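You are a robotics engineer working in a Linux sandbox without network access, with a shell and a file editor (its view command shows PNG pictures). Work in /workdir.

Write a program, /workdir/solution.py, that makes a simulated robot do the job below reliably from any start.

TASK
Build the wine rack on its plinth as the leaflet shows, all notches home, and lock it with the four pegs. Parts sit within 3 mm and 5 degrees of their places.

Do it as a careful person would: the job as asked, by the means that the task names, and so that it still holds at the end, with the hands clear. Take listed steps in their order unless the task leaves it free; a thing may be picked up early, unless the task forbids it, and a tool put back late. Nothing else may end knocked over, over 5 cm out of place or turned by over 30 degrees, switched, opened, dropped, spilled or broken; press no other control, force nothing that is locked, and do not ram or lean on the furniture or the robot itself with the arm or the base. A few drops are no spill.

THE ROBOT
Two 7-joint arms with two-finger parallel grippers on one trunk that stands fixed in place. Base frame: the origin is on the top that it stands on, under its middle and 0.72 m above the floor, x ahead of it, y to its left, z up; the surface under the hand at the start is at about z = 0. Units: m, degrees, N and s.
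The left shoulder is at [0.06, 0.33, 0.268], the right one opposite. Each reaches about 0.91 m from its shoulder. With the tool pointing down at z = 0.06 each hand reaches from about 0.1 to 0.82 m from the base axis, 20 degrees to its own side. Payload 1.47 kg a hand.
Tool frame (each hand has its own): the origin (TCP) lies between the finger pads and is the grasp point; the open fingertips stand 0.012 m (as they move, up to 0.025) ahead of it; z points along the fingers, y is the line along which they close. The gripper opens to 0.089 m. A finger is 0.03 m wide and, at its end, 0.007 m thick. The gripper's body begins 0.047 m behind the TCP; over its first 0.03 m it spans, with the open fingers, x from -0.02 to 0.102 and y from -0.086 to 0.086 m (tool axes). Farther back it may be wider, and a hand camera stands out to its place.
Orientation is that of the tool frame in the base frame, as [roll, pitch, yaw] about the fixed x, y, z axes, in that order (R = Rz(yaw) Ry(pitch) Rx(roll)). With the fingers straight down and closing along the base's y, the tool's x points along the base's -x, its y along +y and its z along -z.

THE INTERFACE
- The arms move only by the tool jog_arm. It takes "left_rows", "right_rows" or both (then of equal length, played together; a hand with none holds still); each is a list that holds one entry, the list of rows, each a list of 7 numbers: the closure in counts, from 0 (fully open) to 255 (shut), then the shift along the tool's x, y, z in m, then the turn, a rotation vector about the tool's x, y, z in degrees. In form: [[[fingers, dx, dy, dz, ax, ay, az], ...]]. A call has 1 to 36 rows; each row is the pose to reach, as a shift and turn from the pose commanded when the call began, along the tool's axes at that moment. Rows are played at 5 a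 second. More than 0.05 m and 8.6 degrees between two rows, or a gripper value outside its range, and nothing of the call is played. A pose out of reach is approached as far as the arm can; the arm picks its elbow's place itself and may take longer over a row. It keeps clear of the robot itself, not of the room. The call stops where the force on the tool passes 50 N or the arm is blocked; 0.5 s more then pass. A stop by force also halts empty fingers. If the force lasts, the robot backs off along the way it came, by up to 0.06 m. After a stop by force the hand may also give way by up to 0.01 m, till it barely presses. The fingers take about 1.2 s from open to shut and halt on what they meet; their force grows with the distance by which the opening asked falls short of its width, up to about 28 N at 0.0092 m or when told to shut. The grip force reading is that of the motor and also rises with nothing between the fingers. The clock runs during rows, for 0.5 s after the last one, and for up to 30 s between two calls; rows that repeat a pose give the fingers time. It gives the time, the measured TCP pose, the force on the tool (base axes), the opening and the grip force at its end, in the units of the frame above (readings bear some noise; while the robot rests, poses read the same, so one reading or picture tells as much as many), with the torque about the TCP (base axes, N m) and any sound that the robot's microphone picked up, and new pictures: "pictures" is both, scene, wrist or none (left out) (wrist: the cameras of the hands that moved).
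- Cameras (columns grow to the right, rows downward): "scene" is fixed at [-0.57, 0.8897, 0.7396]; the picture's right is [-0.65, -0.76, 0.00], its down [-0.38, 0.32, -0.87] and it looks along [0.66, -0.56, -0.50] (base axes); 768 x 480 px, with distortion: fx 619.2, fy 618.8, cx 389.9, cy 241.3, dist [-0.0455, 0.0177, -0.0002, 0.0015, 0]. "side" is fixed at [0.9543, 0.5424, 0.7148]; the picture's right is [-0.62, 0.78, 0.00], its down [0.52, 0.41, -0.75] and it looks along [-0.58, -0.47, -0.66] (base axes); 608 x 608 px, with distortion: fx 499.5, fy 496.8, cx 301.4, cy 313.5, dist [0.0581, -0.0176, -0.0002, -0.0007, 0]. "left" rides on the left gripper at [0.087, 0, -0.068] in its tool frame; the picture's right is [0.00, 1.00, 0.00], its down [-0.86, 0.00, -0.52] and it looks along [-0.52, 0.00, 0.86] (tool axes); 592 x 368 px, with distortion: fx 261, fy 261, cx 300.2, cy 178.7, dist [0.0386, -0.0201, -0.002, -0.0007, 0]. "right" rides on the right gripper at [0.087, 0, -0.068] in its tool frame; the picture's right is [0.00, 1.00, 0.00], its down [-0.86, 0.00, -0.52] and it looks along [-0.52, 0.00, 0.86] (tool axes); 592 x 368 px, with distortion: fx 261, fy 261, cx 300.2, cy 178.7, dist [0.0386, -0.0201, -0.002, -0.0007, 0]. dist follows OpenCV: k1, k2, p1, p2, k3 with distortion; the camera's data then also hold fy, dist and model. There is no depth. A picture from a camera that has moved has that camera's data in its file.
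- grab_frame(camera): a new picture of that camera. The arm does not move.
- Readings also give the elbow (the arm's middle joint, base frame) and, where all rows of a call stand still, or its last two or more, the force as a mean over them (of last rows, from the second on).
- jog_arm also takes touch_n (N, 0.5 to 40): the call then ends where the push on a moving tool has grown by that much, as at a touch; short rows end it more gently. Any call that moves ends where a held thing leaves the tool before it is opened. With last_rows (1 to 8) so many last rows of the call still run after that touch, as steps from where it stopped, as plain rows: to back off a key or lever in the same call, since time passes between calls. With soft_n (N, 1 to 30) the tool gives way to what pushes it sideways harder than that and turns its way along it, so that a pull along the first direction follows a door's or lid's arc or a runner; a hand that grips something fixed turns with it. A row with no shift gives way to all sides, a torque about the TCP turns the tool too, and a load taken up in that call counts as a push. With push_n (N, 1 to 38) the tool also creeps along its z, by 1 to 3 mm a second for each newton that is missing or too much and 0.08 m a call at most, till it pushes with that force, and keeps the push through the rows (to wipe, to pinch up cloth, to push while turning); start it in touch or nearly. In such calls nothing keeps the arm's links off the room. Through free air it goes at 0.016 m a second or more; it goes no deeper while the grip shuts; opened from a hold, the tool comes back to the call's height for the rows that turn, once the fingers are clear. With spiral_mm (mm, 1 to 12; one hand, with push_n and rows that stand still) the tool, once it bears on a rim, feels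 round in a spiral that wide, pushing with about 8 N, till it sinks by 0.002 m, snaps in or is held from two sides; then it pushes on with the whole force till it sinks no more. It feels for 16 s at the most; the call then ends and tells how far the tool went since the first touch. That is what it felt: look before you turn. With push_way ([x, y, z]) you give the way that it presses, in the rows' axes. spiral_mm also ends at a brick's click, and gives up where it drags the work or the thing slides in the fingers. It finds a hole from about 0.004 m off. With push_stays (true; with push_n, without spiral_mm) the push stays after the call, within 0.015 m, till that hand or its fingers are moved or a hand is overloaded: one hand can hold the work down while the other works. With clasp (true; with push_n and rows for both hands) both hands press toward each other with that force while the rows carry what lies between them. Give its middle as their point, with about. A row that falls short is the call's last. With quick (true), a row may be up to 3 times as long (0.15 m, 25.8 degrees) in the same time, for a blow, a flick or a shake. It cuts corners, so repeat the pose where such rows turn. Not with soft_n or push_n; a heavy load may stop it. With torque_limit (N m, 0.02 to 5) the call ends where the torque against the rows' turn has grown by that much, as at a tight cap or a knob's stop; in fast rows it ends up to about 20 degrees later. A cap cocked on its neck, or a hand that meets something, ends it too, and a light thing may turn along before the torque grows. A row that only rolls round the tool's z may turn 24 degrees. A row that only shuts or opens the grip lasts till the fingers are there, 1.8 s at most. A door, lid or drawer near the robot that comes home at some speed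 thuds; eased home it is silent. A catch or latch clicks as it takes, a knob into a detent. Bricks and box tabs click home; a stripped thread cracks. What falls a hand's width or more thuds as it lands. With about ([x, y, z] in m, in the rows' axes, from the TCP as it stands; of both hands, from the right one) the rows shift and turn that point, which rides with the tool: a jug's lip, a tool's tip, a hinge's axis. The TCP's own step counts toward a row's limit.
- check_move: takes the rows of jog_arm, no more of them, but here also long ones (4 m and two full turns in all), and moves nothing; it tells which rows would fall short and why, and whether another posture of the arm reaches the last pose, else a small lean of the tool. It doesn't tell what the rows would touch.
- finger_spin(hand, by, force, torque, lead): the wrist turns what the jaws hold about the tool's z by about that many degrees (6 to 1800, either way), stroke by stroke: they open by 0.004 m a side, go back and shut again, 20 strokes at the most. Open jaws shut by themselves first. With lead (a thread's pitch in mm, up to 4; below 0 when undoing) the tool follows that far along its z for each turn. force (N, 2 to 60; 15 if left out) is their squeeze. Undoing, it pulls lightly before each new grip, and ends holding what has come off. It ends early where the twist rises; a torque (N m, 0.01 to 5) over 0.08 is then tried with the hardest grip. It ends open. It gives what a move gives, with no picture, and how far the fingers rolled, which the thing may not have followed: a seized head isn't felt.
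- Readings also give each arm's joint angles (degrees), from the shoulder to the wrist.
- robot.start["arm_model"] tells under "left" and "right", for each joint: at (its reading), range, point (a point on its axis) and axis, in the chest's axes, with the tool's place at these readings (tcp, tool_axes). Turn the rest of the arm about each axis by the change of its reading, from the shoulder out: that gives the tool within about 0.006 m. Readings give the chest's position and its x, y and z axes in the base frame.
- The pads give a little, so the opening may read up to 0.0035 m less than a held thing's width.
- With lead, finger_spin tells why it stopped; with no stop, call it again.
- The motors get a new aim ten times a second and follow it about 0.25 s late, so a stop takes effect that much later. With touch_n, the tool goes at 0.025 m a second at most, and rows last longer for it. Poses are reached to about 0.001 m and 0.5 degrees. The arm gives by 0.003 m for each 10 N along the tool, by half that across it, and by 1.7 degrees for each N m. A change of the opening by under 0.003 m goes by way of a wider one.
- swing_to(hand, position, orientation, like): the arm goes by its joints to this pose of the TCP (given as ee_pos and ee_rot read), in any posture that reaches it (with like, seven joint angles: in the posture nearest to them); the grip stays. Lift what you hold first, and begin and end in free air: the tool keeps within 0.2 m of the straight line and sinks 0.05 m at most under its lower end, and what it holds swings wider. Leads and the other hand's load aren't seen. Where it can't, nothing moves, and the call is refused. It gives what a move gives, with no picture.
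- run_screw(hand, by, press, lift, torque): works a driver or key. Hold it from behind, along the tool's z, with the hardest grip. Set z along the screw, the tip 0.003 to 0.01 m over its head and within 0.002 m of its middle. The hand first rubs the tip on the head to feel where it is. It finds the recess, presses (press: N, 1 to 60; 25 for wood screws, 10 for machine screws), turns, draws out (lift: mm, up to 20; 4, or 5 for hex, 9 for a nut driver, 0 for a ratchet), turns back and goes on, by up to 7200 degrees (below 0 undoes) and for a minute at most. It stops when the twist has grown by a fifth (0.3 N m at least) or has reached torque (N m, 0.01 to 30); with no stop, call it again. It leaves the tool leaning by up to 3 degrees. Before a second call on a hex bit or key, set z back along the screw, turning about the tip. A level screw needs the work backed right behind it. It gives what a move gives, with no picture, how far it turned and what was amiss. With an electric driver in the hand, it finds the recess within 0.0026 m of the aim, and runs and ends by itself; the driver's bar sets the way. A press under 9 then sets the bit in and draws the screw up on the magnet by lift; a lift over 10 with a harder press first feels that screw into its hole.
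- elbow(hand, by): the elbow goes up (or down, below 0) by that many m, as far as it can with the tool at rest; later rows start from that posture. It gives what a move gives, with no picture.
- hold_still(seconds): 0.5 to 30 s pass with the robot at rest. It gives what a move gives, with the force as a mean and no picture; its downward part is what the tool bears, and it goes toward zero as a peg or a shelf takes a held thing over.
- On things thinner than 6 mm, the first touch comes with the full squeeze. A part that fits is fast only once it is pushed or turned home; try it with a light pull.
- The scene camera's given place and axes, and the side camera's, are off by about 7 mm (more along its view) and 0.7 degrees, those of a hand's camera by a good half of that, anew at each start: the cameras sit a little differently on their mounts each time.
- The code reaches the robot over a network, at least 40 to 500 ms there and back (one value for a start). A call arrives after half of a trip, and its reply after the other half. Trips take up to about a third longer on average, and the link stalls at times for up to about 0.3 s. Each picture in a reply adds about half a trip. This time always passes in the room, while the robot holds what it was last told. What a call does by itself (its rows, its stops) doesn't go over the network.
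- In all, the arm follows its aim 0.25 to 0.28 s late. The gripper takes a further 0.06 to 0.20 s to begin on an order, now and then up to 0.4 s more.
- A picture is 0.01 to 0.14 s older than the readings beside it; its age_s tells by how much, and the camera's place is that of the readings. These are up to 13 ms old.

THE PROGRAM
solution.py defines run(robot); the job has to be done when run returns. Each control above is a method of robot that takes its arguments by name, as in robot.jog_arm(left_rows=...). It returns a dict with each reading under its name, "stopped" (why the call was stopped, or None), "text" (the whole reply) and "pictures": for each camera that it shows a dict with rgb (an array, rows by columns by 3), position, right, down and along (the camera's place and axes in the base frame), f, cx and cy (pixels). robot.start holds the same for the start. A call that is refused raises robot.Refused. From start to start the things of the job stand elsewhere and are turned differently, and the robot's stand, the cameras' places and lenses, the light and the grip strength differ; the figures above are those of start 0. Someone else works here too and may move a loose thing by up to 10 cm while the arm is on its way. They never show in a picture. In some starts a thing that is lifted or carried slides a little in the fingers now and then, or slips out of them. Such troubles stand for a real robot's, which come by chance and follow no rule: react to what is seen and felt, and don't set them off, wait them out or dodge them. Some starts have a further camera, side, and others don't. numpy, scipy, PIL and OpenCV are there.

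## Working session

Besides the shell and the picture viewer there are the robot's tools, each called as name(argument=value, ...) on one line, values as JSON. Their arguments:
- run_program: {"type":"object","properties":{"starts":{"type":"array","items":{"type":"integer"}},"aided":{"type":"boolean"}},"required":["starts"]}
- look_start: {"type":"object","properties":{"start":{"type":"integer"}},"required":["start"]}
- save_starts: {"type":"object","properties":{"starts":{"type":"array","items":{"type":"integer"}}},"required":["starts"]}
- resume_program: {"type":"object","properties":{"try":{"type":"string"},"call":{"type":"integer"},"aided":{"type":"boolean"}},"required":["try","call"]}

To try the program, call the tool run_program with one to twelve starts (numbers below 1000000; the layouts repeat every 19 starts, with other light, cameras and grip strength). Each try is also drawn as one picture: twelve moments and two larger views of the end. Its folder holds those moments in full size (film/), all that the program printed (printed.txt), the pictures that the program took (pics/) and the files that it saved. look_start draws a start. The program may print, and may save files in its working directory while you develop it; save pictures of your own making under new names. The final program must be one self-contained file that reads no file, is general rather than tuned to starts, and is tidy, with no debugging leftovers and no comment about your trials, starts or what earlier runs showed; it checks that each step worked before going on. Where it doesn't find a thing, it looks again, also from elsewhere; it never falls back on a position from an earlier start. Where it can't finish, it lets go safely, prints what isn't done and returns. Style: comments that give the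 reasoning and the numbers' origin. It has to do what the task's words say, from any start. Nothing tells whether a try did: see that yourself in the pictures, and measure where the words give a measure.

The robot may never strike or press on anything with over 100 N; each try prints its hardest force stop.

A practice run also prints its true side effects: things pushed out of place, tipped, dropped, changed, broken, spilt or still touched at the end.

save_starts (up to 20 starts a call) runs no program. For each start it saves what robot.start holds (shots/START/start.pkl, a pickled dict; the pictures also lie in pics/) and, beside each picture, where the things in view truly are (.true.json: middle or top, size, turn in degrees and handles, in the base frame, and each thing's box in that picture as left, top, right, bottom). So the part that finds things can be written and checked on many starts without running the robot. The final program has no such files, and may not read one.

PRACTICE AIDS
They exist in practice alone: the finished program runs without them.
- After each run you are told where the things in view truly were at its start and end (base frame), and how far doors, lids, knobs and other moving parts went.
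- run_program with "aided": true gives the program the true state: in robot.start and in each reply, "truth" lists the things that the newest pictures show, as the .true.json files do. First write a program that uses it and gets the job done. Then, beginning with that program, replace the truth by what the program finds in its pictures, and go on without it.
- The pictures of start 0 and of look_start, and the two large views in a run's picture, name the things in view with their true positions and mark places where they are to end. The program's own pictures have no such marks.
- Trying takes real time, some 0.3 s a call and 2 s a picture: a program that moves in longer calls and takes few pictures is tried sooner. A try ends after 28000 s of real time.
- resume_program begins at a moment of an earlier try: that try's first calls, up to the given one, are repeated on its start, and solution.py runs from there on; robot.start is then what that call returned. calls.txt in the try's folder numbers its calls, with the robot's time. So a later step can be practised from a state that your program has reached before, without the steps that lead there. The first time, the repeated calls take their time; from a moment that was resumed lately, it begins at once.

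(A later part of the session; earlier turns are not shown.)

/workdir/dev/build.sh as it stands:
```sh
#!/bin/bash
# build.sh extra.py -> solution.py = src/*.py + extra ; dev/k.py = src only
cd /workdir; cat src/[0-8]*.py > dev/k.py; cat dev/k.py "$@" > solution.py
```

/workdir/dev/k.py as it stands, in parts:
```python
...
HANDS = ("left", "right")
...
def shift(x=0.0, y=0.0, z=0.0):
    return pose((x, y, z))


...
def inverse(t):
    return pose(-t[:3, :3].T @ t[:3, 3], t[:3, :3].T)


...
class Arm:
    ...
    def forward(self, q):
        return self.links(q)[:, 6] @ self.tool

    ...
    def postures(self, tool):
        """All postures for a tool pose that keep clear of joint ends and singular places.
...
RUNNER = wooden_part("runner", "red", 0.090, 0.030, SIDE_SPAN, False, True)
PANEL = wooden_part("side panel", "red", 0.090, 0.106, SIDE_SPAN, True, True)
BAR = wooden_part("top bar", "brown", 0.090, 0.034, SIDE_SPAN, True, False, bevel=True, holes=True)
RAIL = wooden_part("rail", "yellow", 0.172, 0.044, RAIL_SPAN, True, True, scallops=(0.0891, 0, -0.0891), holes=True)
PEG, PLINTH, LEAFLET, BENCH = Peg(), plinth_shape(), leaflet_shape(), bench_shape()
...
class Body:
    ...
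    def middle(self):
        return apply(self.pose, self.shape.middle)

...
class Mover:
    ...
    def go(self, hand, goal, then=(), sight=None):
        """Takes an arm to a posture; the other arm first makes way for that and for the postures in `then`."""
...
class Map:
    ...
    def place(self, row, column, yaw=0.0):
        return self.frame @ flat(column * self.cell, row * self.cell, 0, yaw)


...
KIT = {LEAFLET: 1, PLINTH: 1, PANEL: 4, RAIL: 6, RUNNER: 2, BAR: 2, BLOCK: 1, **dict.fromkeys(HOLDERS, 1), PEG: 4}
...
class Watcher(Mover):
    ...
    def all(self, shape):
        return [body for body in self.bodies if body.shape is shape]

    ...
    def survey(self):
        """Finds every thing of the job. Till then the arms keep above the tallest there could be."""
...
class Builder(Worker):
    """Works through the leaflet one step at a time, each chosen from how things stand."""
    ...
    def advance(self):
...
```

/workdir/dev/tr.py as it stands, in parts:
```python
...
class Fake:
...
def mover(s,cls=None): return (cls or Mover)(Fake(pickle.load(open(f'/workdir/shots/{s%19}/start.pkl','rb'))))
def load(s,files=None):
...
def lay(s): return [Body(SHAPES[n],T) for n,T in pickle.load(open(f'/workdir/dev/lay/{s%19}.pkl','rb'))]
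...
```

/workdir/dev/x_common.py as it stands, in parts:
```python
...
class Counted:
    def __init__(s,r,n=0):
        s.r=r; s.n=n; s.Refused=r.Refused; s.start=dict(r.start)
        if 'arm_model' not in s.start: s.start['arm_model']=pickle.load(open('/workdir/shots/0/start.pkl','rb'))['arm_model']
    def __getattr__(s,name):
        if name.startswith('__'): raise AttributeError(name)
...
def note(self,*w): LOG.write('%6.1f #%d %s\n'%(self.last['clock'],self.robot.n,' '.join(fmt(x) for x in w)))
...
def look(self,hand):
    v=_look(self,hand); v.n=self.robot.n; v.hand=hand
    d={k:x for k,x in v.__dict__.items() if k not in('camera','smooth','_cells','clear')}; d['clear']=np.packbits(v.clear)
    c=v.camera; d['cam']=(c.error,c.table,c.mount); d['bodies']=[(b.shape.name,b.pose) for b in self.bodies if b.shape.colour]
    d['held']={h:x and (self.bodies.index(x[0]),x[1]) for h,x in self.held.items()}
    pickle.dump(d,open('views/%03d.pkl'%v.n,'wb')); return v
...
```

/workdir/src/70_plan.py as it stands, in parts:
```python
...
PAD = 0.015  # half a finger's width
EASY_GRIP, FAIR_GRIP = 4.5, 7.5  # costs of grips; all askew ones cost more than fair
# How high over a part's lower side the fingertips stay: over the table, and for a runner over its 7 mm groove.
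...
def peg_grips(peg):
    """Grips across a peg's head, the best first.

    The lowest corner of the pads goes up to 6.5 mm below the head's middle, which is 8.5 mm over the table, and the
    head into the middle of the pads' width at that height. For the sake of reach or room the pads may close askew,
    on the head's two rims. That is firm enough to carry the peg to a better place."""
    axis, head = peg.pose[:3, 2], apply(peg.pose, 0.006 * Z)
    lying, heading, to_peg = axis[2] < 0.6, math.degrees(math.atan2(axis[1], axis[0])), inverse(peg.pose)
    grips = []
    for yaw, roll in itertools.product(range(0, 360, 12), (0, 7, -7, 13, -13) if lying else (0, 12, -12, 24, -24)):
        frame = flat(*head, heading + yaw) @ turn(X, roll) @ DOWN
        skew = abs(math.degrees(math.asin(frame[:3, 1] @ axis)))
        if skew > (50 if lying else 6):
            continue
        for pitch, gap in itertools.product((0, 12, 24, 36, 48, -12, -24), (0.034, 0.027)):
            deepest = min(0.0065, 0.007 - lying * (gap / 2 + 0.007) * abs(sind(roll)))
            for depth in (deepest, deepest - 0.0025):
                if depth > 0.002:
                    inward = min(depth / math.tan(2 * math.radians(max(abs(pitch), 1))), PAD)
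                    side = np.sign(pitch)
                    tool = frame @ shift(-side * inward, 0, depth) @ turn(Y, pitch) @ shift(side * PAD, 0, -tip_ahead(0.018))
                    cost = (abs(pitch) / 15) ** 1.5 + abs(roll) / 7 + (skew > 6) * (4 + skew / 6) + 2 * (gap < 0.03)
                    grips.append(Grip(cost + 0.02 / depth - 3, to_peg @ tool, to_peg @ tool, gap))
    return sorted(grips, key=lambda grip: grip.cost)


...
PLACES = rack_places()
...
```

```bash
cd /workdir && python3 - <<'E'
def sub(f,a,b):
    s=open(f).read(); assert a in s,(f,a); open(f,'w').write(s.replace(a,b,1))
sub('src/70_plan.py','(skew > 6) * (4 + skew / 6)','(skew > 6) * (FAIR_GRIP + skew / 6)')
sub('src/70_plan.py','EASY_GRIP, FAIR_GRIP = 4.5, 7.5','EASY_GRIP, FAIR_GRIP = 4.5, 9')
sub('dev/x_common.py',"    d['held']=","    d['last']={k:x for k,x in self.last.items() if k not in('pictures','text','arm_model')}\n    d['held']=")
E
cat >> dev/x_common.py <<'E'
SHAPES={s.name:s for s in list(KIT)+[BENCH]}
class _P(pickle.Pickler):
    def persistent_id(s,o):
        if isinstance(o,Shape): return ('s',o.name)
        if isinstance(o,Place): return ('p',o.number)
    def reducer_override(s,o):
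        if isinstance(o,(Body,Camera)): return (_mk,(type(o).__name__,),o.__dict__)
        return NotImplemented
_mk=str  # replaced when loading
class _P(pickle.Pickler):
    def __init__(s,f): super().__init__(f); s.objs=[]
    def persistent_id(s,o):
        if isinstance(o,Shape): return ('s',o.name)
        if isinstance(o,Place): return ('p',o.number)
        if isinstance(o,(Body,Camera)):
            if not any(o is x for x in s.objs): s.objs.append(o)
            return (type(o).__name__,[o is x for x in s.objs].index(True))
class _U(pickle.Unpickler):
    def __init__(s,f): super().__init__(f); s.objs={}
    def persistent_load(s,p):
        if p[0]=='s': return SHAPES[p[1]]
        if p[0]=='p': return PLACES[p[1]]
        c=globals()[p[0]]; return s.objs.setdefault(p[1],c.__new__(c))
SKIP=('robot','arms','arm_balls','fixed','views','last')
def checkpoint(w):
    os.makedirs('cp',exist_ok=True)
    d={k:x for k,x in w.__dict__.items() if k not in SKIP}; d['last']={k:x for k,x in w.last.items() if k not in('pictures','arm_model')}
    with open('cp/%03d.pkl'%w.robot.n,'wb') as f:
        p=_P(f); p.dump(d); i=0
        while i<len(p.objs): p.dump(p.objs[i].__dict__); i+=1
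    w.note('== checkpoint',len(w.built),'cpu',round(time.process_time()))
def restore(w,path):
    with open(path,'rb') as f:
        u=_U(f); d=u.load(); i=0
        while i<len(u.objs): x=u.load(); u.objs[i].__dict__.update(x); i+=1
    w.__dict__.update(d); w.views=[]; return w
def begin(robot,resume):
    if resume:
        r=Counted(robot,resume[1]); r.start=dict(pickle.load(open('/workdir/runs/%s/start.pkl'%resume[0],'rb')))
    else: r=Counted(robot)
    pickle.dump({k:x for k,x in r.start.items() if k!='pictures'},open('start.pkl','wb'))
    w=Builder(r)
    if resume: restore(w,'/workdir/runs/%s/cp/%03d.pkl'%tuple(resume))
    else: w.survey()
    return w
E
python3 - <<'E'
f='/workdir/dev/x_common.py'; s=open(f).read()
a=s.index('class _P(pickle'); b=s.index('class _P(pickle',a+5); s=s[:a]+s[b:]
s=s.replace('''        if 'arm_model' not in s.start: s.start['arm_model']=pickle.load(open('/workdir/shots/0/start.pkl','rb'))['arm_model']\n''','')
open(f,'w').write(s)
# offline access to checkpoints
t=s[s.index('class _P(pickle'):s.index('def begin(')]
open('/workdir/dev/tr.py','a').write('\n'+t+'''
def cp(d,n,cls=None):
    w=(cls or Builder)(Fake(pickle.load(open(f'/workdir/runs/{d}/start.pkl','rb')))); w.robot.n=n
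    return restore(w,f'/workdir/runs/{d}/cp/{n:03d}.pkl')
''')
E
cat > dev/x_build.py <<'E'
RESUME=None
def run(robot):
    w=begin(robot,RESUME); fails=0
    try:
        while len(w.built)<len(PLACES):
            checkpoint(w); w.advance(); w.shunned=[]
    except Trouble as e: print('TROUBLE',e)
    checkpoint(w)
    print(len(w.built),w.last['clock'],round(time.process_time()))
E
cat > dev/sim_plan.py <<'E'
# dry run of the whole job with perfect execution: planning and routes only
import sys,time; sys.path.insert(0,'/workdir/dev')
from tr import *
class Dry(Builder):
    def setq(s,h,q):
        s.last[h+'_joint angles']=list(q); T=s.arms[h].forward(q)[0]
        s.last[h+'_ee_pos']=T[:3,3]; s.last[h+'_ee_rot']=Rotation.from_matrix(T[:3,:3]).as_euler('xyz',degrees=True)
    def follow(s,h,way): s.setq(h,way[-1])
    def take(s,p):
        s.last[p.hand+'_finger_gap']=p.grip.gap; s.go(p.hand,p.approach[0],then=[*p.approach,*p.lift]); s.setq(p.hand,p.lift[-1]); s.last[p.hand+'_finger_gap']=0.014
        s.held[p.hand]=p.body,inverse(p.grip.after); s.out.append('%s%s%.0f'%({PANEL:'P',RAIL:'R',RUNNER:'U',BAR:'B',PEG:'g'}[p.body.shape],p.hand[0],p.grip.cost))
    def drop(s,h,put):
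        s.go(h,put.postures[0],then=put.postures); s.setq(h,put.postures[-1]); s.last[h+'_finger_gap']=put.gap; b=s.held[h][0]; s.held[h]=None; return b
    def fit_in(s,h,place,put):
        b=s.drop(h,put); b.base,b.on_base=s.plinth,place.slot; s.built[place.number]=b
    def set_down(s,h,put):
        b=s.drop(h,put); b.pose=shift(z=-0.002)@put.target; s.out[-1]+='>(%.2f,%.2f)'%tuple(b.middle[:2])
for s in map(int,sys.argv[1:]):
    w=mover(s,Dry); w.last=dict(w.last); w.bodies=lay(s); w.bench=w.all(BENCH)[0]; w.out=[]; t=time.process_time(); fails=0
    for h in HANDS: w.setq(h,np.array([0,-20,0,110,0,90,0.]))
    while len(w.built)<18 and fails<6 and len(w.out)<40:
        t1=time.process_time()
        try: w.advance(); fails=0; w.shunned=[]
        except Trouble as e: w.out.append('[%s]'%e); fails+=1
        if time.process_time()-t1>8: w.out.append('{%.0fs}'%(time.process_time()-t1))
    print(s,len(w.built),'%.0fs'%(time.process_time()-t),' '.join(w.out),flush=True)
E
dev/build.sh dev/x_common.py dev/x_build.py; export OMP_NUM_THREADS=1; (timeout 560 python3 dev/sim_plan.py 0 2 4 6 8 10 12 14 16 18 > /tmp/o1 2>&1 & timeout 560 python3 dev/sim_plan.py 1 3 5 7 9 11 13 15 17 > /tmp/o2 2>&1; wait); cat /tmp/o1 /tmp/o2
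```

```text
0 18 66s Ur2 Ul2 Rr2 Rl2 Pr1 Pr1 Rr2 Rr2 Pr1 Pr1 Rr2 Rr2 Br1 Br1 gl0 {10s} gl0 gr0 [no free way for the right arm] gr4
2 18 59s gl5>(0.26,-0.00) Ur2 [no free way for the right arm] Ul10 Rr2 Rr2 Pr1 Pr1 Rr2 Rr2 Pr1 Pr1 Rr2 Rr2 Br1 Br2 gr0 {8s} gr0 gl0 gr2
4 18 41s Ur2 Ul4 Rr2 Rr2 Pr1 Pr1 Rl2 Rr2 Pr1 Pr1 Rr2 Rr2 Bl2 Br3 gl0 gl0 gr0 gr2
6 18 57s gl11 {9s}>(0.38,0.38) gl26>(0.35,0.56) gl13>(0.38,0.30) Ul2 Ul6 Rr2 Rr2 Pl1 Pl1 Rr2 Rr2 Pl1 Pl1 Rr2 Rr3 Bl1 Bl3 gl1 gl1 gl1 gl0
8 18 38s gl4>(0.30,0.04) gl9>(0.24,0.06) Ul2 Ul8 Rl2 Rr2 Pl1 Pl1 Rr2 Rr2 Pl1 Pl1 Rr2 Rr4 Bl1 Bl1 gr0 gr1 gr1 gl2
1 18 49s gl2 {8s}>(0.28,0.54) Ul2 Ul2 Rl2 Rr2 Pl1 Pl1 Rr2 Rr2 Pl1 Pl1 Rr2 Rr6 Bl4 Bl7 gl0 gr0 gl1 gl1
3 18 37s Ul2 Ur2 Rl2 Rl2 Pl1 Pr1 Rl2 Rl2 Pl1 Pl1 Rl2 Rl2 Bl1 Bl1 gr0 gr1 gl1 gl2
5 18 65s Ul2 Ur4 Rl2 Rl2 Pr1 Pl1 Rl2 Rl2 Pl1 Pl1 Rl2 Rl2 Bl1 Bl2 gl1 [no free way for the right arm] [no free way for the right arm] gr4 {9s} [no free way for the right arm] gr3 [no free way for the right arm] [no free way for the right arm] gl7
7 18 31s gl10>(0.24,0.06) gl11>(0.24,0.14) Ul2 Ul5 Rl2 Rr2 Pl1 Pl1 Rr2 Rr2 Pl1 Pl1 Rr2 Rr3 Bl1 Bl1 gr0 gl0 gr0 gr5
9 18 31s gl11>(0.55,-0.01) Ur2 Ul6 Rl2 Rr2 Pl1 Pl1 Rr2 Rr2 Pl1 Pl1 Rr4 Rr8 Bl1 Bl5 gl0 gl0 gl0 gl1 [no free way for the left arm]
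11 18 28s gl23>(0.55,-0.01) Ul2 Ul2 Rl2 Rr2 Pl1 Pl1 Rr2 Rr2 Pl1 Pl1 Rr2 Rr15 Bl1 Bl5 gr0 gr0 gl4 gl7
13 18 132s gr1>(0.12,0.07) Ul2 Ul5 Rl2 Rl2 Pr1 Pl1 Rl2 Rl2 Pl1 Pl4 Rl2 Rl2 Bl2 Bl2 gr0 {44s} gr0 gr1 [no free way for the right arm] [no free way for the right arm] [no free way for the right arm] [no free way for the right arm] [no free way for the right arm] gr3 [no free way for the right arm] [no free way for the right arm] [no free way for the right arm]>(0.15,-0.00) gl0
15 18 65s Ul2 [no free way for the left arm] Ur12 {16s} Rr2 Rr2 Pr1 Pr1 Rr2 Rr2 Pr1 Pr1 Rr2 Rl3 Br2 Br3 gl0 gl1 gr4 gr4 [no free way for the right arm]
17 18 63s gr11 {14s}>(0.18,-0.02) Ur2 Ur3 Rr2 Rr2 Pr1 Pr1 Rr2 Rr2 Pr1 Pr1 Rr2 Rr2 Br1 Br1 gr1 {8s} gr1 gr2 gl15>(0.14,-0.02) gr5
```

```bash
cd /workdir && cat > /tmp/p.py <<'E'
import sys,signal,traceback,cProfile,pstats
sys.argv=['x','10']
pr=cProfile.Profile()
def h(*a):
    pr.disable(); traceback.print_stack(a[1],limit=12); pstats.Stats(pr).sort_stats('cumtime').print_stats(22); print(w.out); sys.exit()
signal.signal(signal.SIGALRM,h); signal.alarm(60); pr.enable()
exec(open('dev/sim_plan.py').read())
E
OMP_NUM_THREADS=1 nohup python3 /tmp/p.py > /tmp/o3 2>&1 &
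```

```text
(no output)
```

run_program(starts=[3,4,7,8,1])

```text
start 3: the program ran to its end; ended at 546 s after 226 calls; force stops 0; side effects: slot rail1 b is still touched; picture: runs/011_start3/film.png
truly, at the start (base frame, m): rack plinth middle [0.468, 0.179, 0.011], turned -164.0 degrees; notched runner middle [0.122, -0.039, 0.015], turned 97.0 degrees; notched runner middle [0.358, -0.383, 0.015], turned 47.0 degrees; scalloped rail middle [0.224, 0.54, 0.028], turned -90.0 degrees; scalloped rail middle [0.266, 0.54, 0.028], turned -90.0 degrees; side panel middle [0.469, -0.087, 0.059], turned 0.0 degrees; side panel middle [0.469, -0.139, 0.059], turned 0.0 degrees; scalloped rail middle [0.308, 0.54, 0.028], turned -90.0 degrees; scalloped rail middle [0.124, 0.605, 0.022], turned -82.0 degrees; side panel middle [0.469, -0.191, 0.059], turned 0.0 degrees; side panel middle [0.469, -0.243, 0.059], turned 0.0 degrees; scalloped rail middle [0.392, 0.54, 0.028], turned -90.0 degrees; scalloped rail middle [0.434, 0.54, 0.028], turned -90.0 degrees; dark top bar middle [0.3, -0.165, 0.023], turned -90.0 degrees; dark top bar middle [0.342, -0.165, 0.023], turned -90.0 degrees; locking peg middle [0.344, -0.014, 0.007], turned -6.0 degrees
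truly, at the end (base frame, m): rack plinth middle [0.468, 0.179, 0.011], turned -164.0 degrees; notched runner middle [0.326, 0.138, 0.028], turned -74.0 degrees; scalloped rail middle [0.224, 0.54, 0.028], turned -90.0 degrees; scalloped rail middle [0.495, 0.115, 0.164], turned -163.0 degrees; side panel middle [0.327, 0.135, 0.103], turned -74.0 degrees; side panel middle [0.469, -0.139, 0.059], turned 0.0 degrees; scalloped rail middle [0.451, 0.238, 0.157], turned 17.0 degrees; scalloped rail middle [0.124, 0.605, 0.022], turned -82.0 degrees; side panel middle [0.61, 0.22, 0.098], turned -74.0 degrees; side panel middle [0.469, -0.243, 0.059], turned 0.0 degrees; scalloped rail middle [0.45, 0.241, 0.044], turned 16.0 degrees; scalloped rail middle [0.486, 0.116, 0.044], turned -164.0 degrees; dark top bar middle [0.3, -0.165, 0.023], turned -90.0 degrees; dark top bar middle [0.342, -0.165, 0.023], turned -90.0 degrees; locking peg middle [0.347, -0.014, 0.007], turned -7.0 degrees; locking peg middle [0.129, 0.155, 0.007], turned 16.0 degrees
TROUBLE does not go in
7 545.5 42

start 4: the program ran to its end; ended at 180 s after 75 calls; force stops 0; side effects: none; picture: runs/011_start4/film.png
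truly, at the start (base frame, m): rack plinth middle [0.464, -0.048, 0.011], turned -28.0 degrees; notched runner middle [0.475, -0.527, 0.015], turned 163.0 degrees; notched runner middle [0.094, -0.243, 0.015], turned -168.0 degrees; scalloped rail middle [0.204, 0.284, 0.029], turned -95.0 degrees; scalloped rail middle [0.266, 0.34, 0.028], turned -90.0 degrees; side panel middle [0.469, -0.287, 0.059], turned 0.0 degrees; side panel middle [0.469, -0.339, 0.059], turned 0.0 degrees; scalloped rail middle [0.308, 0.34, 0.028], turned -90.0 degrees; scalloped rail middle [0.35, 0.34, 0.028], turned -90.0 degrees; side panel middle [0.469, -0.391, 0.059], turned 0.0 degrees; side panel middle [0.469, -0.443, 0.059], turned 0.0 degrees; scalloped rail middle [0.392, 0.34, 0.028], turned -90.0 degrees; scalloped rail middle [0.434, 0.34, 0.028], turned -90.0 degrees; dark top bar middle [0.3, -0.365, 0.023], turned -90.0 degrees; dark top bar middle [0.196, -0.496, 0.017], turned -30.0 degrees; locking peg middle [0.479, 0.172, 0.007], turned -22.0 degrees
truly, at the end (base frame, m): rack plinth middle [0.464, -0.048, 0.011], turned -28.0 degrees; notched runner middle [0.594, -0.118, 0.028], turned 62.0 degrees; notched runner middle [0.094, -0.243, 0.015], turned -168.0 degrees; scalloped rail middle [0.204, 0.284, 0.029], turned -95.0 degrees; scalloped rail middle [0.266, 0.34, 0.028], turned -90.0 degrees; side panel middle [0.469, -0.287, 0.059], turned 0.0 degrees; side panel middle [0.469, -0.339, 0.059], turned 0.0 degrees; scalloped rail middle [0.308, 0.34, 0.028], turned -90.0 degrees; scalloped rail middle [0.35, 0.34, 0.028], turned -90.0 degrees; side panel middle [0.469, -0.391, 0.059], turned 0.0 degrees; side panel middle [0.469, -0.443, 0.059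], turned 0.0 degrees; scalloped rail middle [0.392, 0.34, 0.028], turned -90.0 degrees; scalloped rail middle [0.434, 0.34, 0.028], turned -90.0 degrees; dark top bar middle [0.3, -0.365, 0.023], turned -90.0 degrees; dark top bar middle [0.196, -0.496, 0.017], turned -30.0 degrees; locking peg middle [0.479, 0.172, 0.007], turned -22.0 degrees
TROUBLE the fingers met something on the way to the runner at (0.094, -0.242, 0.015)
1 180.0 25

start 7: the program ran to its end; ended at 126 s after 57 calls; force stops 0; side effects: none; picture: runs/011_start7/film.png
truly, at the start (base frame, m): rack plinth middle [0.51, 0.142, 0.011], turned 92.0 degrees; notched runner middle [0.73, 0.455, 0.02], turned -177.0 degrees; notched runner middle [0.824, 0.255, 0.015], turned 121.0 degrees; scalloped rail middle [0.676, -0.24, 0.028], turned 90.0 degrees; scalloped rail middle [0.634, -0.24, 0.028], turned 90.0 degrees; side panel middle [0.431, 0.387, 0.059], turned 180.0 degrees; side panel middle [0.431, 0.439, 0.059], turned 180.0 degrees; scalloped rail middle [0.592, -0.24, 0.028], turned 90.0 degrees; scalloped rail middle [0.55, -0.24, 0.028], turned 90.0 degrees; side panel middle [0.431, 0.491, 0.059], turned 180.0 degrees; side panel middle [0.431, 0.543, 0.059], turned 180.0 degrees; scalloped rail middle [0.508, -0.24, 0.028], turned 90.0 degrees; scalloped rail middle [0.466, -0.24, 0.028], turned 90.0 degrees; dark top bar middle [0.6, 0.465, 0.023], turned 90.0 degrees; dark top bar middle [0.649, 0.633, 0.017], turned 177.0 degrees; locking peg middle [0.802, -0.203, 0.007], turned -134.0 degrees
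truly, at the end (base frame, m): rack plinth middle [0.51, 0.142, 0.011], turned 92.0 degrees; notched runner middle [0.73, 0.455, 0.02], turned -177.0 degrees; notched runner middle [0.824, 0.255, 0.015], turned 121.0 degrees; scalloped rail middle [0.676, -0.24, 0.028], turned 90.0 degrees; scalloped rail middle [0.634, -0.24, 0.028], turned 90.0 degrees; side panel middle [0.431, 0.387, 0.059], turned 180.0 degrees; side panel middle [0.431, 0.439, 0.059], turned 180.0 degrees; scalloped rail middle [0.592, -0.24, 0.028], turned 90.0 degrees; scalloped rail middle [0.55, -0.24, 0.028], turned 90.0 degrees; side panel middle [0.431, 0.491, 0.059], turned 180.0 degrees; side panel middle [0.431, 0.543, 0.059], turned 180.0 degrees; scalloped rail middle [0.508, -0.24, 0.028], turned 90.0 degrees; scalloped rail middle [0.466, -0.24, 0.028], turned 90.0 degrees; dark top bar middle [0.6, 0.465, 0.023], turned 90.0 degrees; dark top bar middle [0.649, 0.633, 0.017], turned 177.0 degrees; locking peg middle [0.802, -0.203, 0.007], turned -134.0 degrees
TROUBLE the fingers met something on the way to the peg at (0.659, 0.283, 0.001)
0 125.8 26

start 8: the program ran to its end; ended at 121 s after 59 calls; force stops 0; side effects: none; picture: runs/011_start8/film.png
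truly, at the start (base frame, m): rack plinth middle [0.544, 0.135, 0.011], turned 92.0 degrees; notched runner middle [0.842, 0.315, 0.015], turned 101.0 degrees; notched runner middle [0.741, 0.463, 0.015], turned 80.0 degrees; scalloped rail middle [0.814, -0.218, 0.022], turned 53.0 degrees; scalloped rail middle [0.634, -0.24, 0.028], turned 90.0 degrees; side panel middle [0.431, 0.387, 0.059], turned 180.0 degrees; side panel middle [0.431, 0.439, 0.059], turned 180.0 degrees; scalloped rail middle [0.592, -0.24, 0.028], turned 90.0 degrees; scalloped rail middle [0.55, -0.24, 0.028], turned 90.0 degrees; side panel middle [0.431, 0.491, 0.059], turned 180.0 degrees; side panel middle [0.431, 0.543, 0.059], turned 180.0 degrees; scalloped rail middle [0.508, -0.24, 0.028], turned 90.0 degrees; scalloped rail middle [0.466, -0.24, 0.028], turned 90.0 degrees; dark top bar middle [0.6, 0.465, 0.023], turned 90.0 degrees; dark top bar middle [0.376, 0.676, 0.017], turned 160.0 degrees; locking peg middle [0.787, 0.102, 0.007], turned -17.0 degrees
truly, at the end (base frame, m): rack plinth middle [0.544, 0.135, 0.011], turned 92.0 degrees; notched runner middle [0.842, 0.315, 0.015], turned 101.0 degrees; notched runner middle [0.741, 0.463, 0.015], turned 80.0 degrees; scalloped rail middle [0.814, -0.218, 0.022], turned 53.0 degrees; scalloped rail middle [0.634, -0.24, 0.028], turned 90.0 degrees; side panel middle [0.431, 0.387, 0.059], turned 180.0 degrees; side panel middle [0.431, 0.439, 0.059], turned 180.0 degrees; scalloped rail middle [0.592, -0.24, 0.028], turned 90.0 degrees; scalloped rail middle [0.55, -0.24, 0.028], turned 90.0 degrees; side panel middle [0.431, 0.491, 0.059], turned 180.0 degrees; side panel middle [0.431, 0.543, 0.059], turned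 180.0 degrees; scalloped rail middle [0.508, -0.24, 0.028], turned 90.0 degrees; scalloped rail middle [0.466, -0.24, 0.028], turned 90.0 degrees; dark top bar middle [0.6, 0.465, 0.023], turned 90.0 degrees; dark top bar middle [0.376, 0.676, 0.017], turned 160.0 degrees; locking peg middle [0.787, 0.102, 0.007], turned -17.0 degrees
TROUBLE the fingers met something on the way to the peg at (0.743, 0.191, -0.002)
0 120.9 27

start 1: the program ran to its end; ended at 191 s after 101 calls; force stops 0; side effects: slot runner b is still touched; picture: runs/011_start1/film.png
truly, at the start (base frame, m): rack plinth middle [0.415, 0.192, 0.011], turned -14.0 degrees; notched runner middle [0.73, 0.398, 0.015], turned 91.0 degrees; notched runner middle [0.545, 0.62, 0.015], turned 173.0 degrees; scalloped rail middle [0.676, -0.24, 0.028], turned 90.0 degrees; scalloped rail middle [0.804, -0.171, 0.022], turned -109.0 degrees; side panel middle [0.431, 0.387, 0.059], turned 180.0 degrees; side panel middle [0.431, 0.439, 0.059], turned 180.0 degrees; scalloped rail middle [0.592, -0.24, 0.028], turned 90.0 degrees; scalloped rail middle [0.55, -0.24, 0.028], turned 90.0 degrees; side panel middle [0.431, 0.491, 0.059], turned 180.0 degrees; side panel middle [0.431, 0.543, 0.059], turned 180.0 degrees; scalloped rail middle [0.508, -0.24, 0.028], turned 90.0 degrees; scalloped rail middle [0.466, -0.24, 0.028], turned 90.0 degrees; dark top bar middle [0.6, 0.465, 0.023], turned 90.0 degrees; dark top bar middle [0.826, 0.239, 0.017], turned -105.0 degrees; locking peg middle [0.393, -0.01, 0.007], turned 137.0 degrees
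truly, at the end (base frame, m): rack plinth middle [0.415, 0.192, 0.011], turned -14.0 degrees; notched runner middle [0.558, 0.156, 0.028], turned 76.0 degrees; notched runner middle [0.675, 0.434, 0.141], turned 42.0 degrees; scalloped rail middle [0.676, -0.24, 0.028], turned 90.0 degrees; scalloped rail middle [0.804, -0.171, 0.022], turned -109.0 degrees; side panel middle [0.431, 0.387, 0.059], turned 180.0 degrees; side panel middle [0.431, 0.439, 0.059], turned 180.0 degrees; scalloped rail middle [0.592, -0.24, 0.028], turned 90.0 degrees; scalloped rail middle [0.55, -0.24, 0.028], turned 90.0 degrees; side panel middle [0.431, 0.491, 0.059], turned 180.0 degrees; side panel middle [0.431, 0.543, 0.059], turned 180.0 degrees; scalloped rail middle [0.508, -0.24, 0.028], turned 90.0 degrees; scalloped rail middle [0.466, -0.24, 0.028], turned 90.0 degrees; dark top bar middle [0.6, 0.465, 0.023], turned 90.0 degrees; dark top bar middle [0.826, 0.239, 0.017], turned -105.0 degrees; locking peg middle [0.393, -0.01, 0.007], turned 137.0 degrees
TROUBLE the left arm's swing was refused: it found no way there; nothing moved
1 190.6 36
```

```bash
cd /workdir && cat > dev/log.sh <<'E'
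#!/bin/bash
# log.sh run [from-call] : log without the survey
awk -v n=${2:-0} '{c=$2; sub("#","",c)} /found/ && !on {next} /checkpoint/ {on=1} c+0>=n || /TROUBLE/' /workdir/runs/$1/log.txt | cut -c1-${3:-200}
E
chmod +x dev/log.sh; dev/log.sh 011_start3 0 260 | grep -v 'checkpoint\|lift\|shut' 
```

```text
 129.1 #51 take left runner at (0.122, -0.038, 0.015) 2.200 (16.0 0.0 35.1 | 180.00 0.00 0.00) 0.030
 149.0 #57   measure runner 0.761 69 (0.1 -0.4 -0.7 | 0.08 -0.14 0.01)
 151.1 #59   measure runner 0.761 138 (-0.1 0.2 -0.6 | 0.12 0.01 -0.03)
 156.2 #61   down None (0.4 -0.1 0.4 | 0.13 0.02 0.05) [-0.5  0.8 -0.5]
 160.1 #64   measure runner 0.668 27 (-0.1 -0.3 -0.1 | 0.30 0.01 0.04)
 160.1 #64 fit left runner (148.0 -0.0 13.0 | 0.00 0.00 -90.00) [ 12.7014  28.562    0.     103.1313  -0.0236  48.3999 -61.2718]
 167.3 #68   measure runner 0.611 28 (-0.9 -0.1 -0.3 | 0.41 0.82 0.00)
 167.3 #68   measure plinth 0.786 26 (-1.3 0.4 0.0 | 0.02 0.00 -0.15)
 169.6 #69   creep (-0.5 -0.7 22.4 | 0.07 0.34 0.39)
 171.1 #70   creep (-0.5 0.8 14.9 | 0.17 -0.36 -0.11)
 172.4 #71   creep (0.3 -0.7 10.1 | -0.23 -0.06 -0.11)
 175.2 #72   sink True (0.5 -0.6 -0.7 | -0.23 0.04 -0.11) [-0.3 -0.7  0.4] [ 0.01 -0.01 -0.01]
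 178.9 #75   measure runner 0.708 69 (-0.5 -0.4 -1.8 | 0.19 0.71 -0.07)
 178.9 #75   measure plinth 0.715 97 (-0.6 0.1 -0.0 | 0.06 0.09 -0.15)
 178.9 #75 take right runner at (0.358, -0.383, 0.014) 2.321 (5.2 -0.0 37.6 | 180.00 -12.00 180.00) 0.030
 187.0 #78   measure runner 0.764 74 (0.4 0.4 -0.2 | 0.06 -0.10 -0.05)
 189.0 #80   measure runner 0.758 141 (0.1 0.1 -0.2 | 0.06 -0.23 0.01)
 194.1 #82   down None (0.2 -0.1 -0.0 | -0.03 0.09 -0.08) [ 0.4 -0.3 -0.1]
 197.8 #85   measure runner 0.746 29 (-0.5 0.1 0.2 | -0.22 0.61 0.06)
 197.8 #85 fit right runner (-148.0 0.0 13.0 | 0.00 0.00 -90.00) [ 57.7453  18.861    0.     120.149   16.1281  34.0688 -61.1024]
 207.3 #89   measure runner 0.770 29 (-0.3 0.0 -0.2 | -0.10 0.20 0.06)
 207.3 #89   measure plinth 0.802 35 (0.2 -0.4 0.1 | -0.03 -0.01 -0.12)
 209.8 #90   creep (0.5 -0.8 22.5 | -0.22 0.13 -0.15)
 211.2 #91   creep (-1.0 0.5 15.0 | -0.22 0.13 -0.15)
 212.4 #92   creep (-0.0 0.3 9.8 | 0.27 -0.17 0.35)
 215.2 #93   sink True (1.0 -0.5 -0.7 | 0.17 -0.17 0.27) [-0.5 -0.5  0. ] [ 0.02  0.04 -0.05]
 218.9 #96   measure runner 0.774 74 (-0.2 -0.1 -1.3 | 0.11 -1.21 0.18)
 218.9 #96   measure plinth 0.769 94 (0.1 -0.0 0.0 | -0.03 -0.02 -0.14)
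 218.9 #96 take left rail at (0.434, 0.540, 0.028) 1.579 (0.0 0.0 30.1 | 180.00 0.00 0.00) 0.030
 224.8 #99   measure rail 0.803 100 (-0.4 -0.1 -0.1 | -0.16 -0.02 0.05)
 227.0 #101   measure rail 0.805 184 (0.0 -0.0 -0.1 | -0.20 0.00 -0.01)
 232.1 #103   down None (-0.3 -0.1 -0.2 | -0.16 -0.07 -0.19) [-0.5  0.6  0.3]
 236.1 #106   measure rail 0.817 17 (-0.7 -0.1 -0.2 | 0.07 0.59 -0.15)
 236.1 #106 fit left rail (0.0 -65.0 22.0 | 0.00 0.00 180.00) [  26.5006   11.5089    0.      125.3048    0.0279   43.1747 -137.5085]
 243.5 #110   measure rail 0.706 17 (-1.1 -0.1 -0.5 | 0.11 0.71 -0.02)
 243.5 #110   measure plinth 0.750 36 (0.7 0.3 0.1 | 0.03 0.00 -0.04)
 245.7 #111   creep (-0.3 0.5 36.3 | 0.28 0.20 0.09)
 247.2 #112   creep (-0.0 0.0 28.3 | -0.12 -0.20 0.09)
 248.3 #113   creep (-0.3 -0.3 23.0 | -0.12 0.20 0.09)
 252.3 #114   sink True (-0.5 -0.3 -0.0 | -0.12 0.10 -0.01) [ 0.3  0.4 -0.3] [-0.02  0.01 -0.03]
 256.0 #117   measure rail 0.731 95 (-0.3 -0.9 -0.6 | -0.29 0.01 -0.06)
 256.0 #117   measure plinth 0.732 146 (0.1 0.7 -0.0 | 0.01 0.02 -0.04)
 256.0 #117 take left rail at (0.392, 0.540, 0.028) 1.579 (0.0 0.0 30.1 | 180.00 0.00 0.00) 0.030
 260.7 #119   measure rail 0.799 100 (-0.1 -0.1 -0.3 | -0.13 -0.06 -0.01)
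 263.5 #121   measure rail 0.795 183 (-0.2 -0.2 0.0 | -0.06 0.02 0.00)
 268.6 #123   down None (0.9 0.3 -0.9 | 0.27 0.21 -0.41) [ 0.  -0.9 -0.4]
 272.2 #126   measure rail 0.777 16 (-0.6 -0.1 -0.2 | 0.09 0.32 -0.20)
 272.2 #126 fit left rail (0.0 65.0 22.0 | 0.00 0.00 0.00) [ 12.6773  -1.3114   0.     141.5895  -0.0727  39.5913  28.7444]
 278.4 #129   measure rail 0.695 15 (-1.4 -0.1 -1.0 | 0.32 0.75 -0.12)
 278.4 #129   measure plinth 0.700 106 (-0.6 -0.2 -0.1 | -0.03 0.04 0.04)
 280.8 #130   creep (-0.8 0.3 36.0 | 0.02 0.14 0.19)
 282.3 #131   creep (0.6 -0.4 27.6 | 0.02 0.14 -0.31)
 283.6 #132   creep (0.6 0.2 23.1 | -0.38 -0.36 0.19)
 287.6 #133   sink True (-0.2 0.6 -0.0 | 0.02 -0.16 -0.01) [-0.5 -0.6  4. ] [-0.09  0.23  0.  ]
 291.3 #136   measure rail 0.716 95 (-0.3 0.6 -0.5 | 0.17 0.10 -0.03)
 291.3 #136   measure plinth 0.700 217 (-0.0 0.3 0.1 | -0.13 0.06 0.01)
 291.3 #136 take left side panel at (0.469, -0.087, 0.059) 0.909 (0.0 0.0 98.1 | 180.00 0.00 0.00) 0.030
 297.5 #139   measure side panel 0.770 71 (0.2 -0.0 -0.0 | -0.01 0.03 -0.00)
 299.6 #141   measure side panel 0.750 140 (-0.2 -0.2 -0.2 | -0.01 0.01 -0.02)
 304.6 #143   down None (-0.5 1.0 0.5 | 0.13 -0.30 0.35) [ 0.6 -0.1  0.1]
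 309.4 #146   measure side panel 0.738 25 (-0.8 -0.1 -0.5 | 0.22 0.33 0.06)
 309.4 #146 fit left side panel (-148.0 0.0 45.0 | 0.00 0.00 -90.00) [ 35.7055 -25.4457   0.     147.5443  -0.1379  58.1679 -38.2102]
 313.3 #148   measure side panel 0.704 25 (-4.1 -0.0 0.6 | 0.10 2.01 -0.19)
 313.3 #148   measure plinth 0.694 197 (-0.1 0.4 0.1 | 0.02 0.00 -0.01)
 315.8 #149   creep (0.9 0.6 36.2 | 0.08 0.03 -0.10)
 317.2 #150   creep (0.3 -0.2 27.4 | 0.08 0.03 -0.10)
 318.4 #151   creep (-0.6 0.7 23.4 | 0.08 0.03 0.40)
 321.5 #152   sink True (-0.8 0.0 10.8 | 0.08 0.33 0.30) [-0.1 -0.7 -1.2] [0.01 0.03 0.03]
 339.9 #153   spiral  None (-3.4 -2.0 -0.5 | 0.28 0.03 -0.50) [-0.7  1.4  9. ]
 341.5 #154   sink True (-3.6 -2.1 -0.5 | 0.18 0.13 -0.40) [ 2.3 -1.3 -1.8] [-0.07 -0.19  0.07]
 345.1 #157   measure side panel 0.736 70 (-2.8 -1.0 -1.5 | 0.85 0.32 -0.27)
 345.1 #157   measure plinth 0.697 299 (-2.1 0.8 -0.2 | -0.09 -0.14 -0.32)
 345.1 #157 take left side panel at (0.469, -0.190, 0.059) 0.909 (0.0 0.0 98.1 | 180.00 0.00 0.00) 0.030
 352.1 #160   measure side panel 0.777 71 (-0.2 -0.5 -0.2 | -0.02 0.02 -0.05)
 354.2 #162   measure side panel 0.763 140 (-0.1 -0.1 -0.4 | -0.06 0.07 0.00)
 359.4 #164   down None (-0.5 -0.1 0.4 | -0.00 -0.20 0.17) [ 0.1 -0.4  0.5]
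 364.6 #167   measure side panel 0.746 25 (-0.3 -0.1 0.2 | 0.05 0.21 0.07)
 364.6 #167 fit left side panel (148.0 -0.0 45.0 | 0.00 0.00 -90.00) [ 11.2678  19.3156   0.      98.1261  -0.1442  62.7068 -62.6548]
 370.3 #170   measure side panel 0.754 25 (-3.4 -0.0 -2.1 | 0.10 1.96 0.04)
 370.3 #170   measure plinth 0.717 181 (-2.0 1.0 0.1 | 0.02 -0.02 -0.23)
 372.5 #171   creep (-0.1 -1.0 36.5 | -0.43 0.08 0.01)
 373.9 #172   creep (-0.0 0.3 27.8 | -0.03 -0.22 0.02)
 375.1 #173   creep (-0.0 0.9 24.2 | 0.47 0.38 0.04)
 377.3 #174   sink True (0.0 0.7 21.9 | 0.47 0.38 -0.06) [ 0.6 -0.5  1.4] [ 0.12 -0.05 -0.02]
 382.8 #175   spiral  stopped in row 3 (left hand): it sank and bears again, or is held from two sides; the commanded pose is now the measured one (1.7 -1.9 11.0 | 0.07 -0.12 -0.18) [-0.8  0.3 -0.4]
 384.6 #176   sink True (1.5 -1.2 11.0 | 0.17 -0.12 -0.07) [-0.8 -0.5  0.7] [0.04 0.05 0.  ]
 390.9 #177   spiral  stopped in row 3 (left hand): it sank and bears again, or is held from two sides; the commanded pose is now the measured one (-1.7 -0.2 0.6 | -0.13 -0.22 -0.08) [-0.3 -0.1  0.1]
 392.7 #178   sink True (-1.8 -0.1 0.6 | -0.13 -0.22 -0.08) [-0.1 -0.6  0.2] [ 0.02  0.1  -0.02]
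 396.4 #181   measure side panel 0.754 65 (-2.3 -0.1 -1.7 | 0.29 0.55 -0.13)
 396.4 #181   measure plinth 0.729 303 (-0.9 0.7 -0.1 | -0.06 0.10 -0.05)
 396.4 #181 take left rail at (0.308, 0.540, 0.028) 2.433 (-5.2 0.0 32.6 | 180.00 -12.00 0.00) 0.030
 404.8 #184   measure rail 0.800 93 (-0.3 0.1 -0.2 | 0.17 -0.04 0.01)
 406.8 #186   measure rail 0.814 164 (-0.1 0.1 -0.0 | 0.18 0.00 -0.02)
 412.7 #188   down None (0.6 0.6 1.4 | -0.06 -0.32 0.42) [ 0.  -1.1 -0.2]
 417.0 #191   measure rail 0.819 24 (-0.4 -0.2 -0.2 | 0.28 0.45 0.20)
 417.0 #191 fit left rail (-0.0 65.0 130.0 | 0.00 0.00 0.00) [ 15.7008 -19.9281   0.     142.9017  -8.2403  47.3957  36.7874]
 423.9 #194   measure rail 0.716 24 (-1.0 -0.0 0.2 | 0.43 1.25 -0.04)
 423.9 #194   measure plinth 0.712 205 (-0.4 0.5 -0.1 | -0.11 0.01 -0.24)
 426.2 #195   creep (1.2 0.2 36.2 | -0.17 0.01 -0.05)
 427.5 #196   creep (-0.3 0.1 27.9 | 0.51 0.01 -0.11)
 428.7 #197   creep (0.2 0.5 23.1 | -0.17 0.01 0.45)
 432.5 #198   sink True (0.0 0.1 5.0 | -0.27 -0.09 0.33) [0.1 0.1 0.7] [-0.06  0.08 -0.06]
 449.4 #199   spiral  stopped in row 3 (left hand): it sank and bears again, or is held from two sides; the commanded pose is now the measured one (0.6 0.7 -0.3 | -0.37 -1.09 -0.59) [-0.5 -0.5  0.8]
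 451.0 #200   sink False (1.6 0.6 -0.3 | -0.47 -1.09 -0.51) [-2.6  1.9  7.8] [ 0.05  0.13 -0.03]
 455.2 #203   measure rail 0.747 73 (-0.7 0.6 -1.1 | -0.03 0.26 -0.46)
 455.2 #203   measure plinth 0.716 295 (-0.7 0.2 0.0 | -0.12 -0.03 -0.40)
 455.2 #203 take left rail at (0.266, 0.540, 0.028) 1.579 (0.0 0.0 30.1 | 180.00 0.00 180.00) 0.030
 463.1 #206   measure rail 0.803 100 (-0.2 0.5 -0.1 | 0.11 0.05 -0.05)
 465.3 #208   measure rail 0.809 180 (0.1 0.1 0.1 | 0.12 -0.03 0.00)
 470.4 #210   down None (-0.1 -0.0 0.2 | 0.12 0.03 0.18) [-0.4  0.2  0.8]
 474.4 #213   measure rail 0.843 17 (0.9 0.0 -0.6 | 0.00 -0.24 -0.12)
 474.4 #213 fit left rail (-0.0 -65.0 130.0 | 0.00 0.00 180.00) [ 26.4941   2.4671   0.     117.317    0.0545  60.235   42.4784]
 479.4 #216   measure rail 0.582 17 (5.0 0.1 -2.5 | -0.08 -2.65 -0.06)
 479.4 #216   measure plinth 0.650 248 (-0.9 0.4 0.2 | -0.10 0.04 -0.40)
 481.7 #217   creep (0.2 -0.7 35.9 | 0.09 0.30 0.01)
 483.1 #218   creep (-0.5 -1.0 27.8 | -0.30 -0.10 -0.07)
 484.3 #219   creep (-0.8 0.8 23.8 | 0.39 0.10 0.10)
 487.1 #220   sink True (-0.5 0.8 14.3 | 0.39 -0.10 0.20) [0.4 0.8 1.3] [ 0.01  0.12 -0.15]
 504.7 #221   spiral  None (-2.1 1.0 14.0 | 0.59 0.40 0.69) [-0.1  1.   7. ]
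 506.4 #222   sink True (-1.7 -0.1 14.0 | 0.39 0.40 0.30) [ 0.1 -0.2  1.3] [ 0.01  0.   -0.08]
 524.1 #223   spiral  None (-2.6 2.7 14.1 | 0.20 0.30 1.31) [0.2 2.7 6.6]
 525.9 #224   sink True (-2.2 2.5 14.1 | 0.20 0.40 1.31) [1.  1.6 0.4] [ 0.03 -0.01 -0.39]
 543.7 #225   spiral  None (-2.9 4.0 14.1 | 0.30 0.30 1.61) [-1.5  2.8  8.4]
 545.5 #226   sink True (-2.5 3.8 14.3 | -0.00 0.20 1.22) [-1.4  2.5  1.3] [ 0.12 -0.1  -0.18]
       TROUBLE does not go in
```

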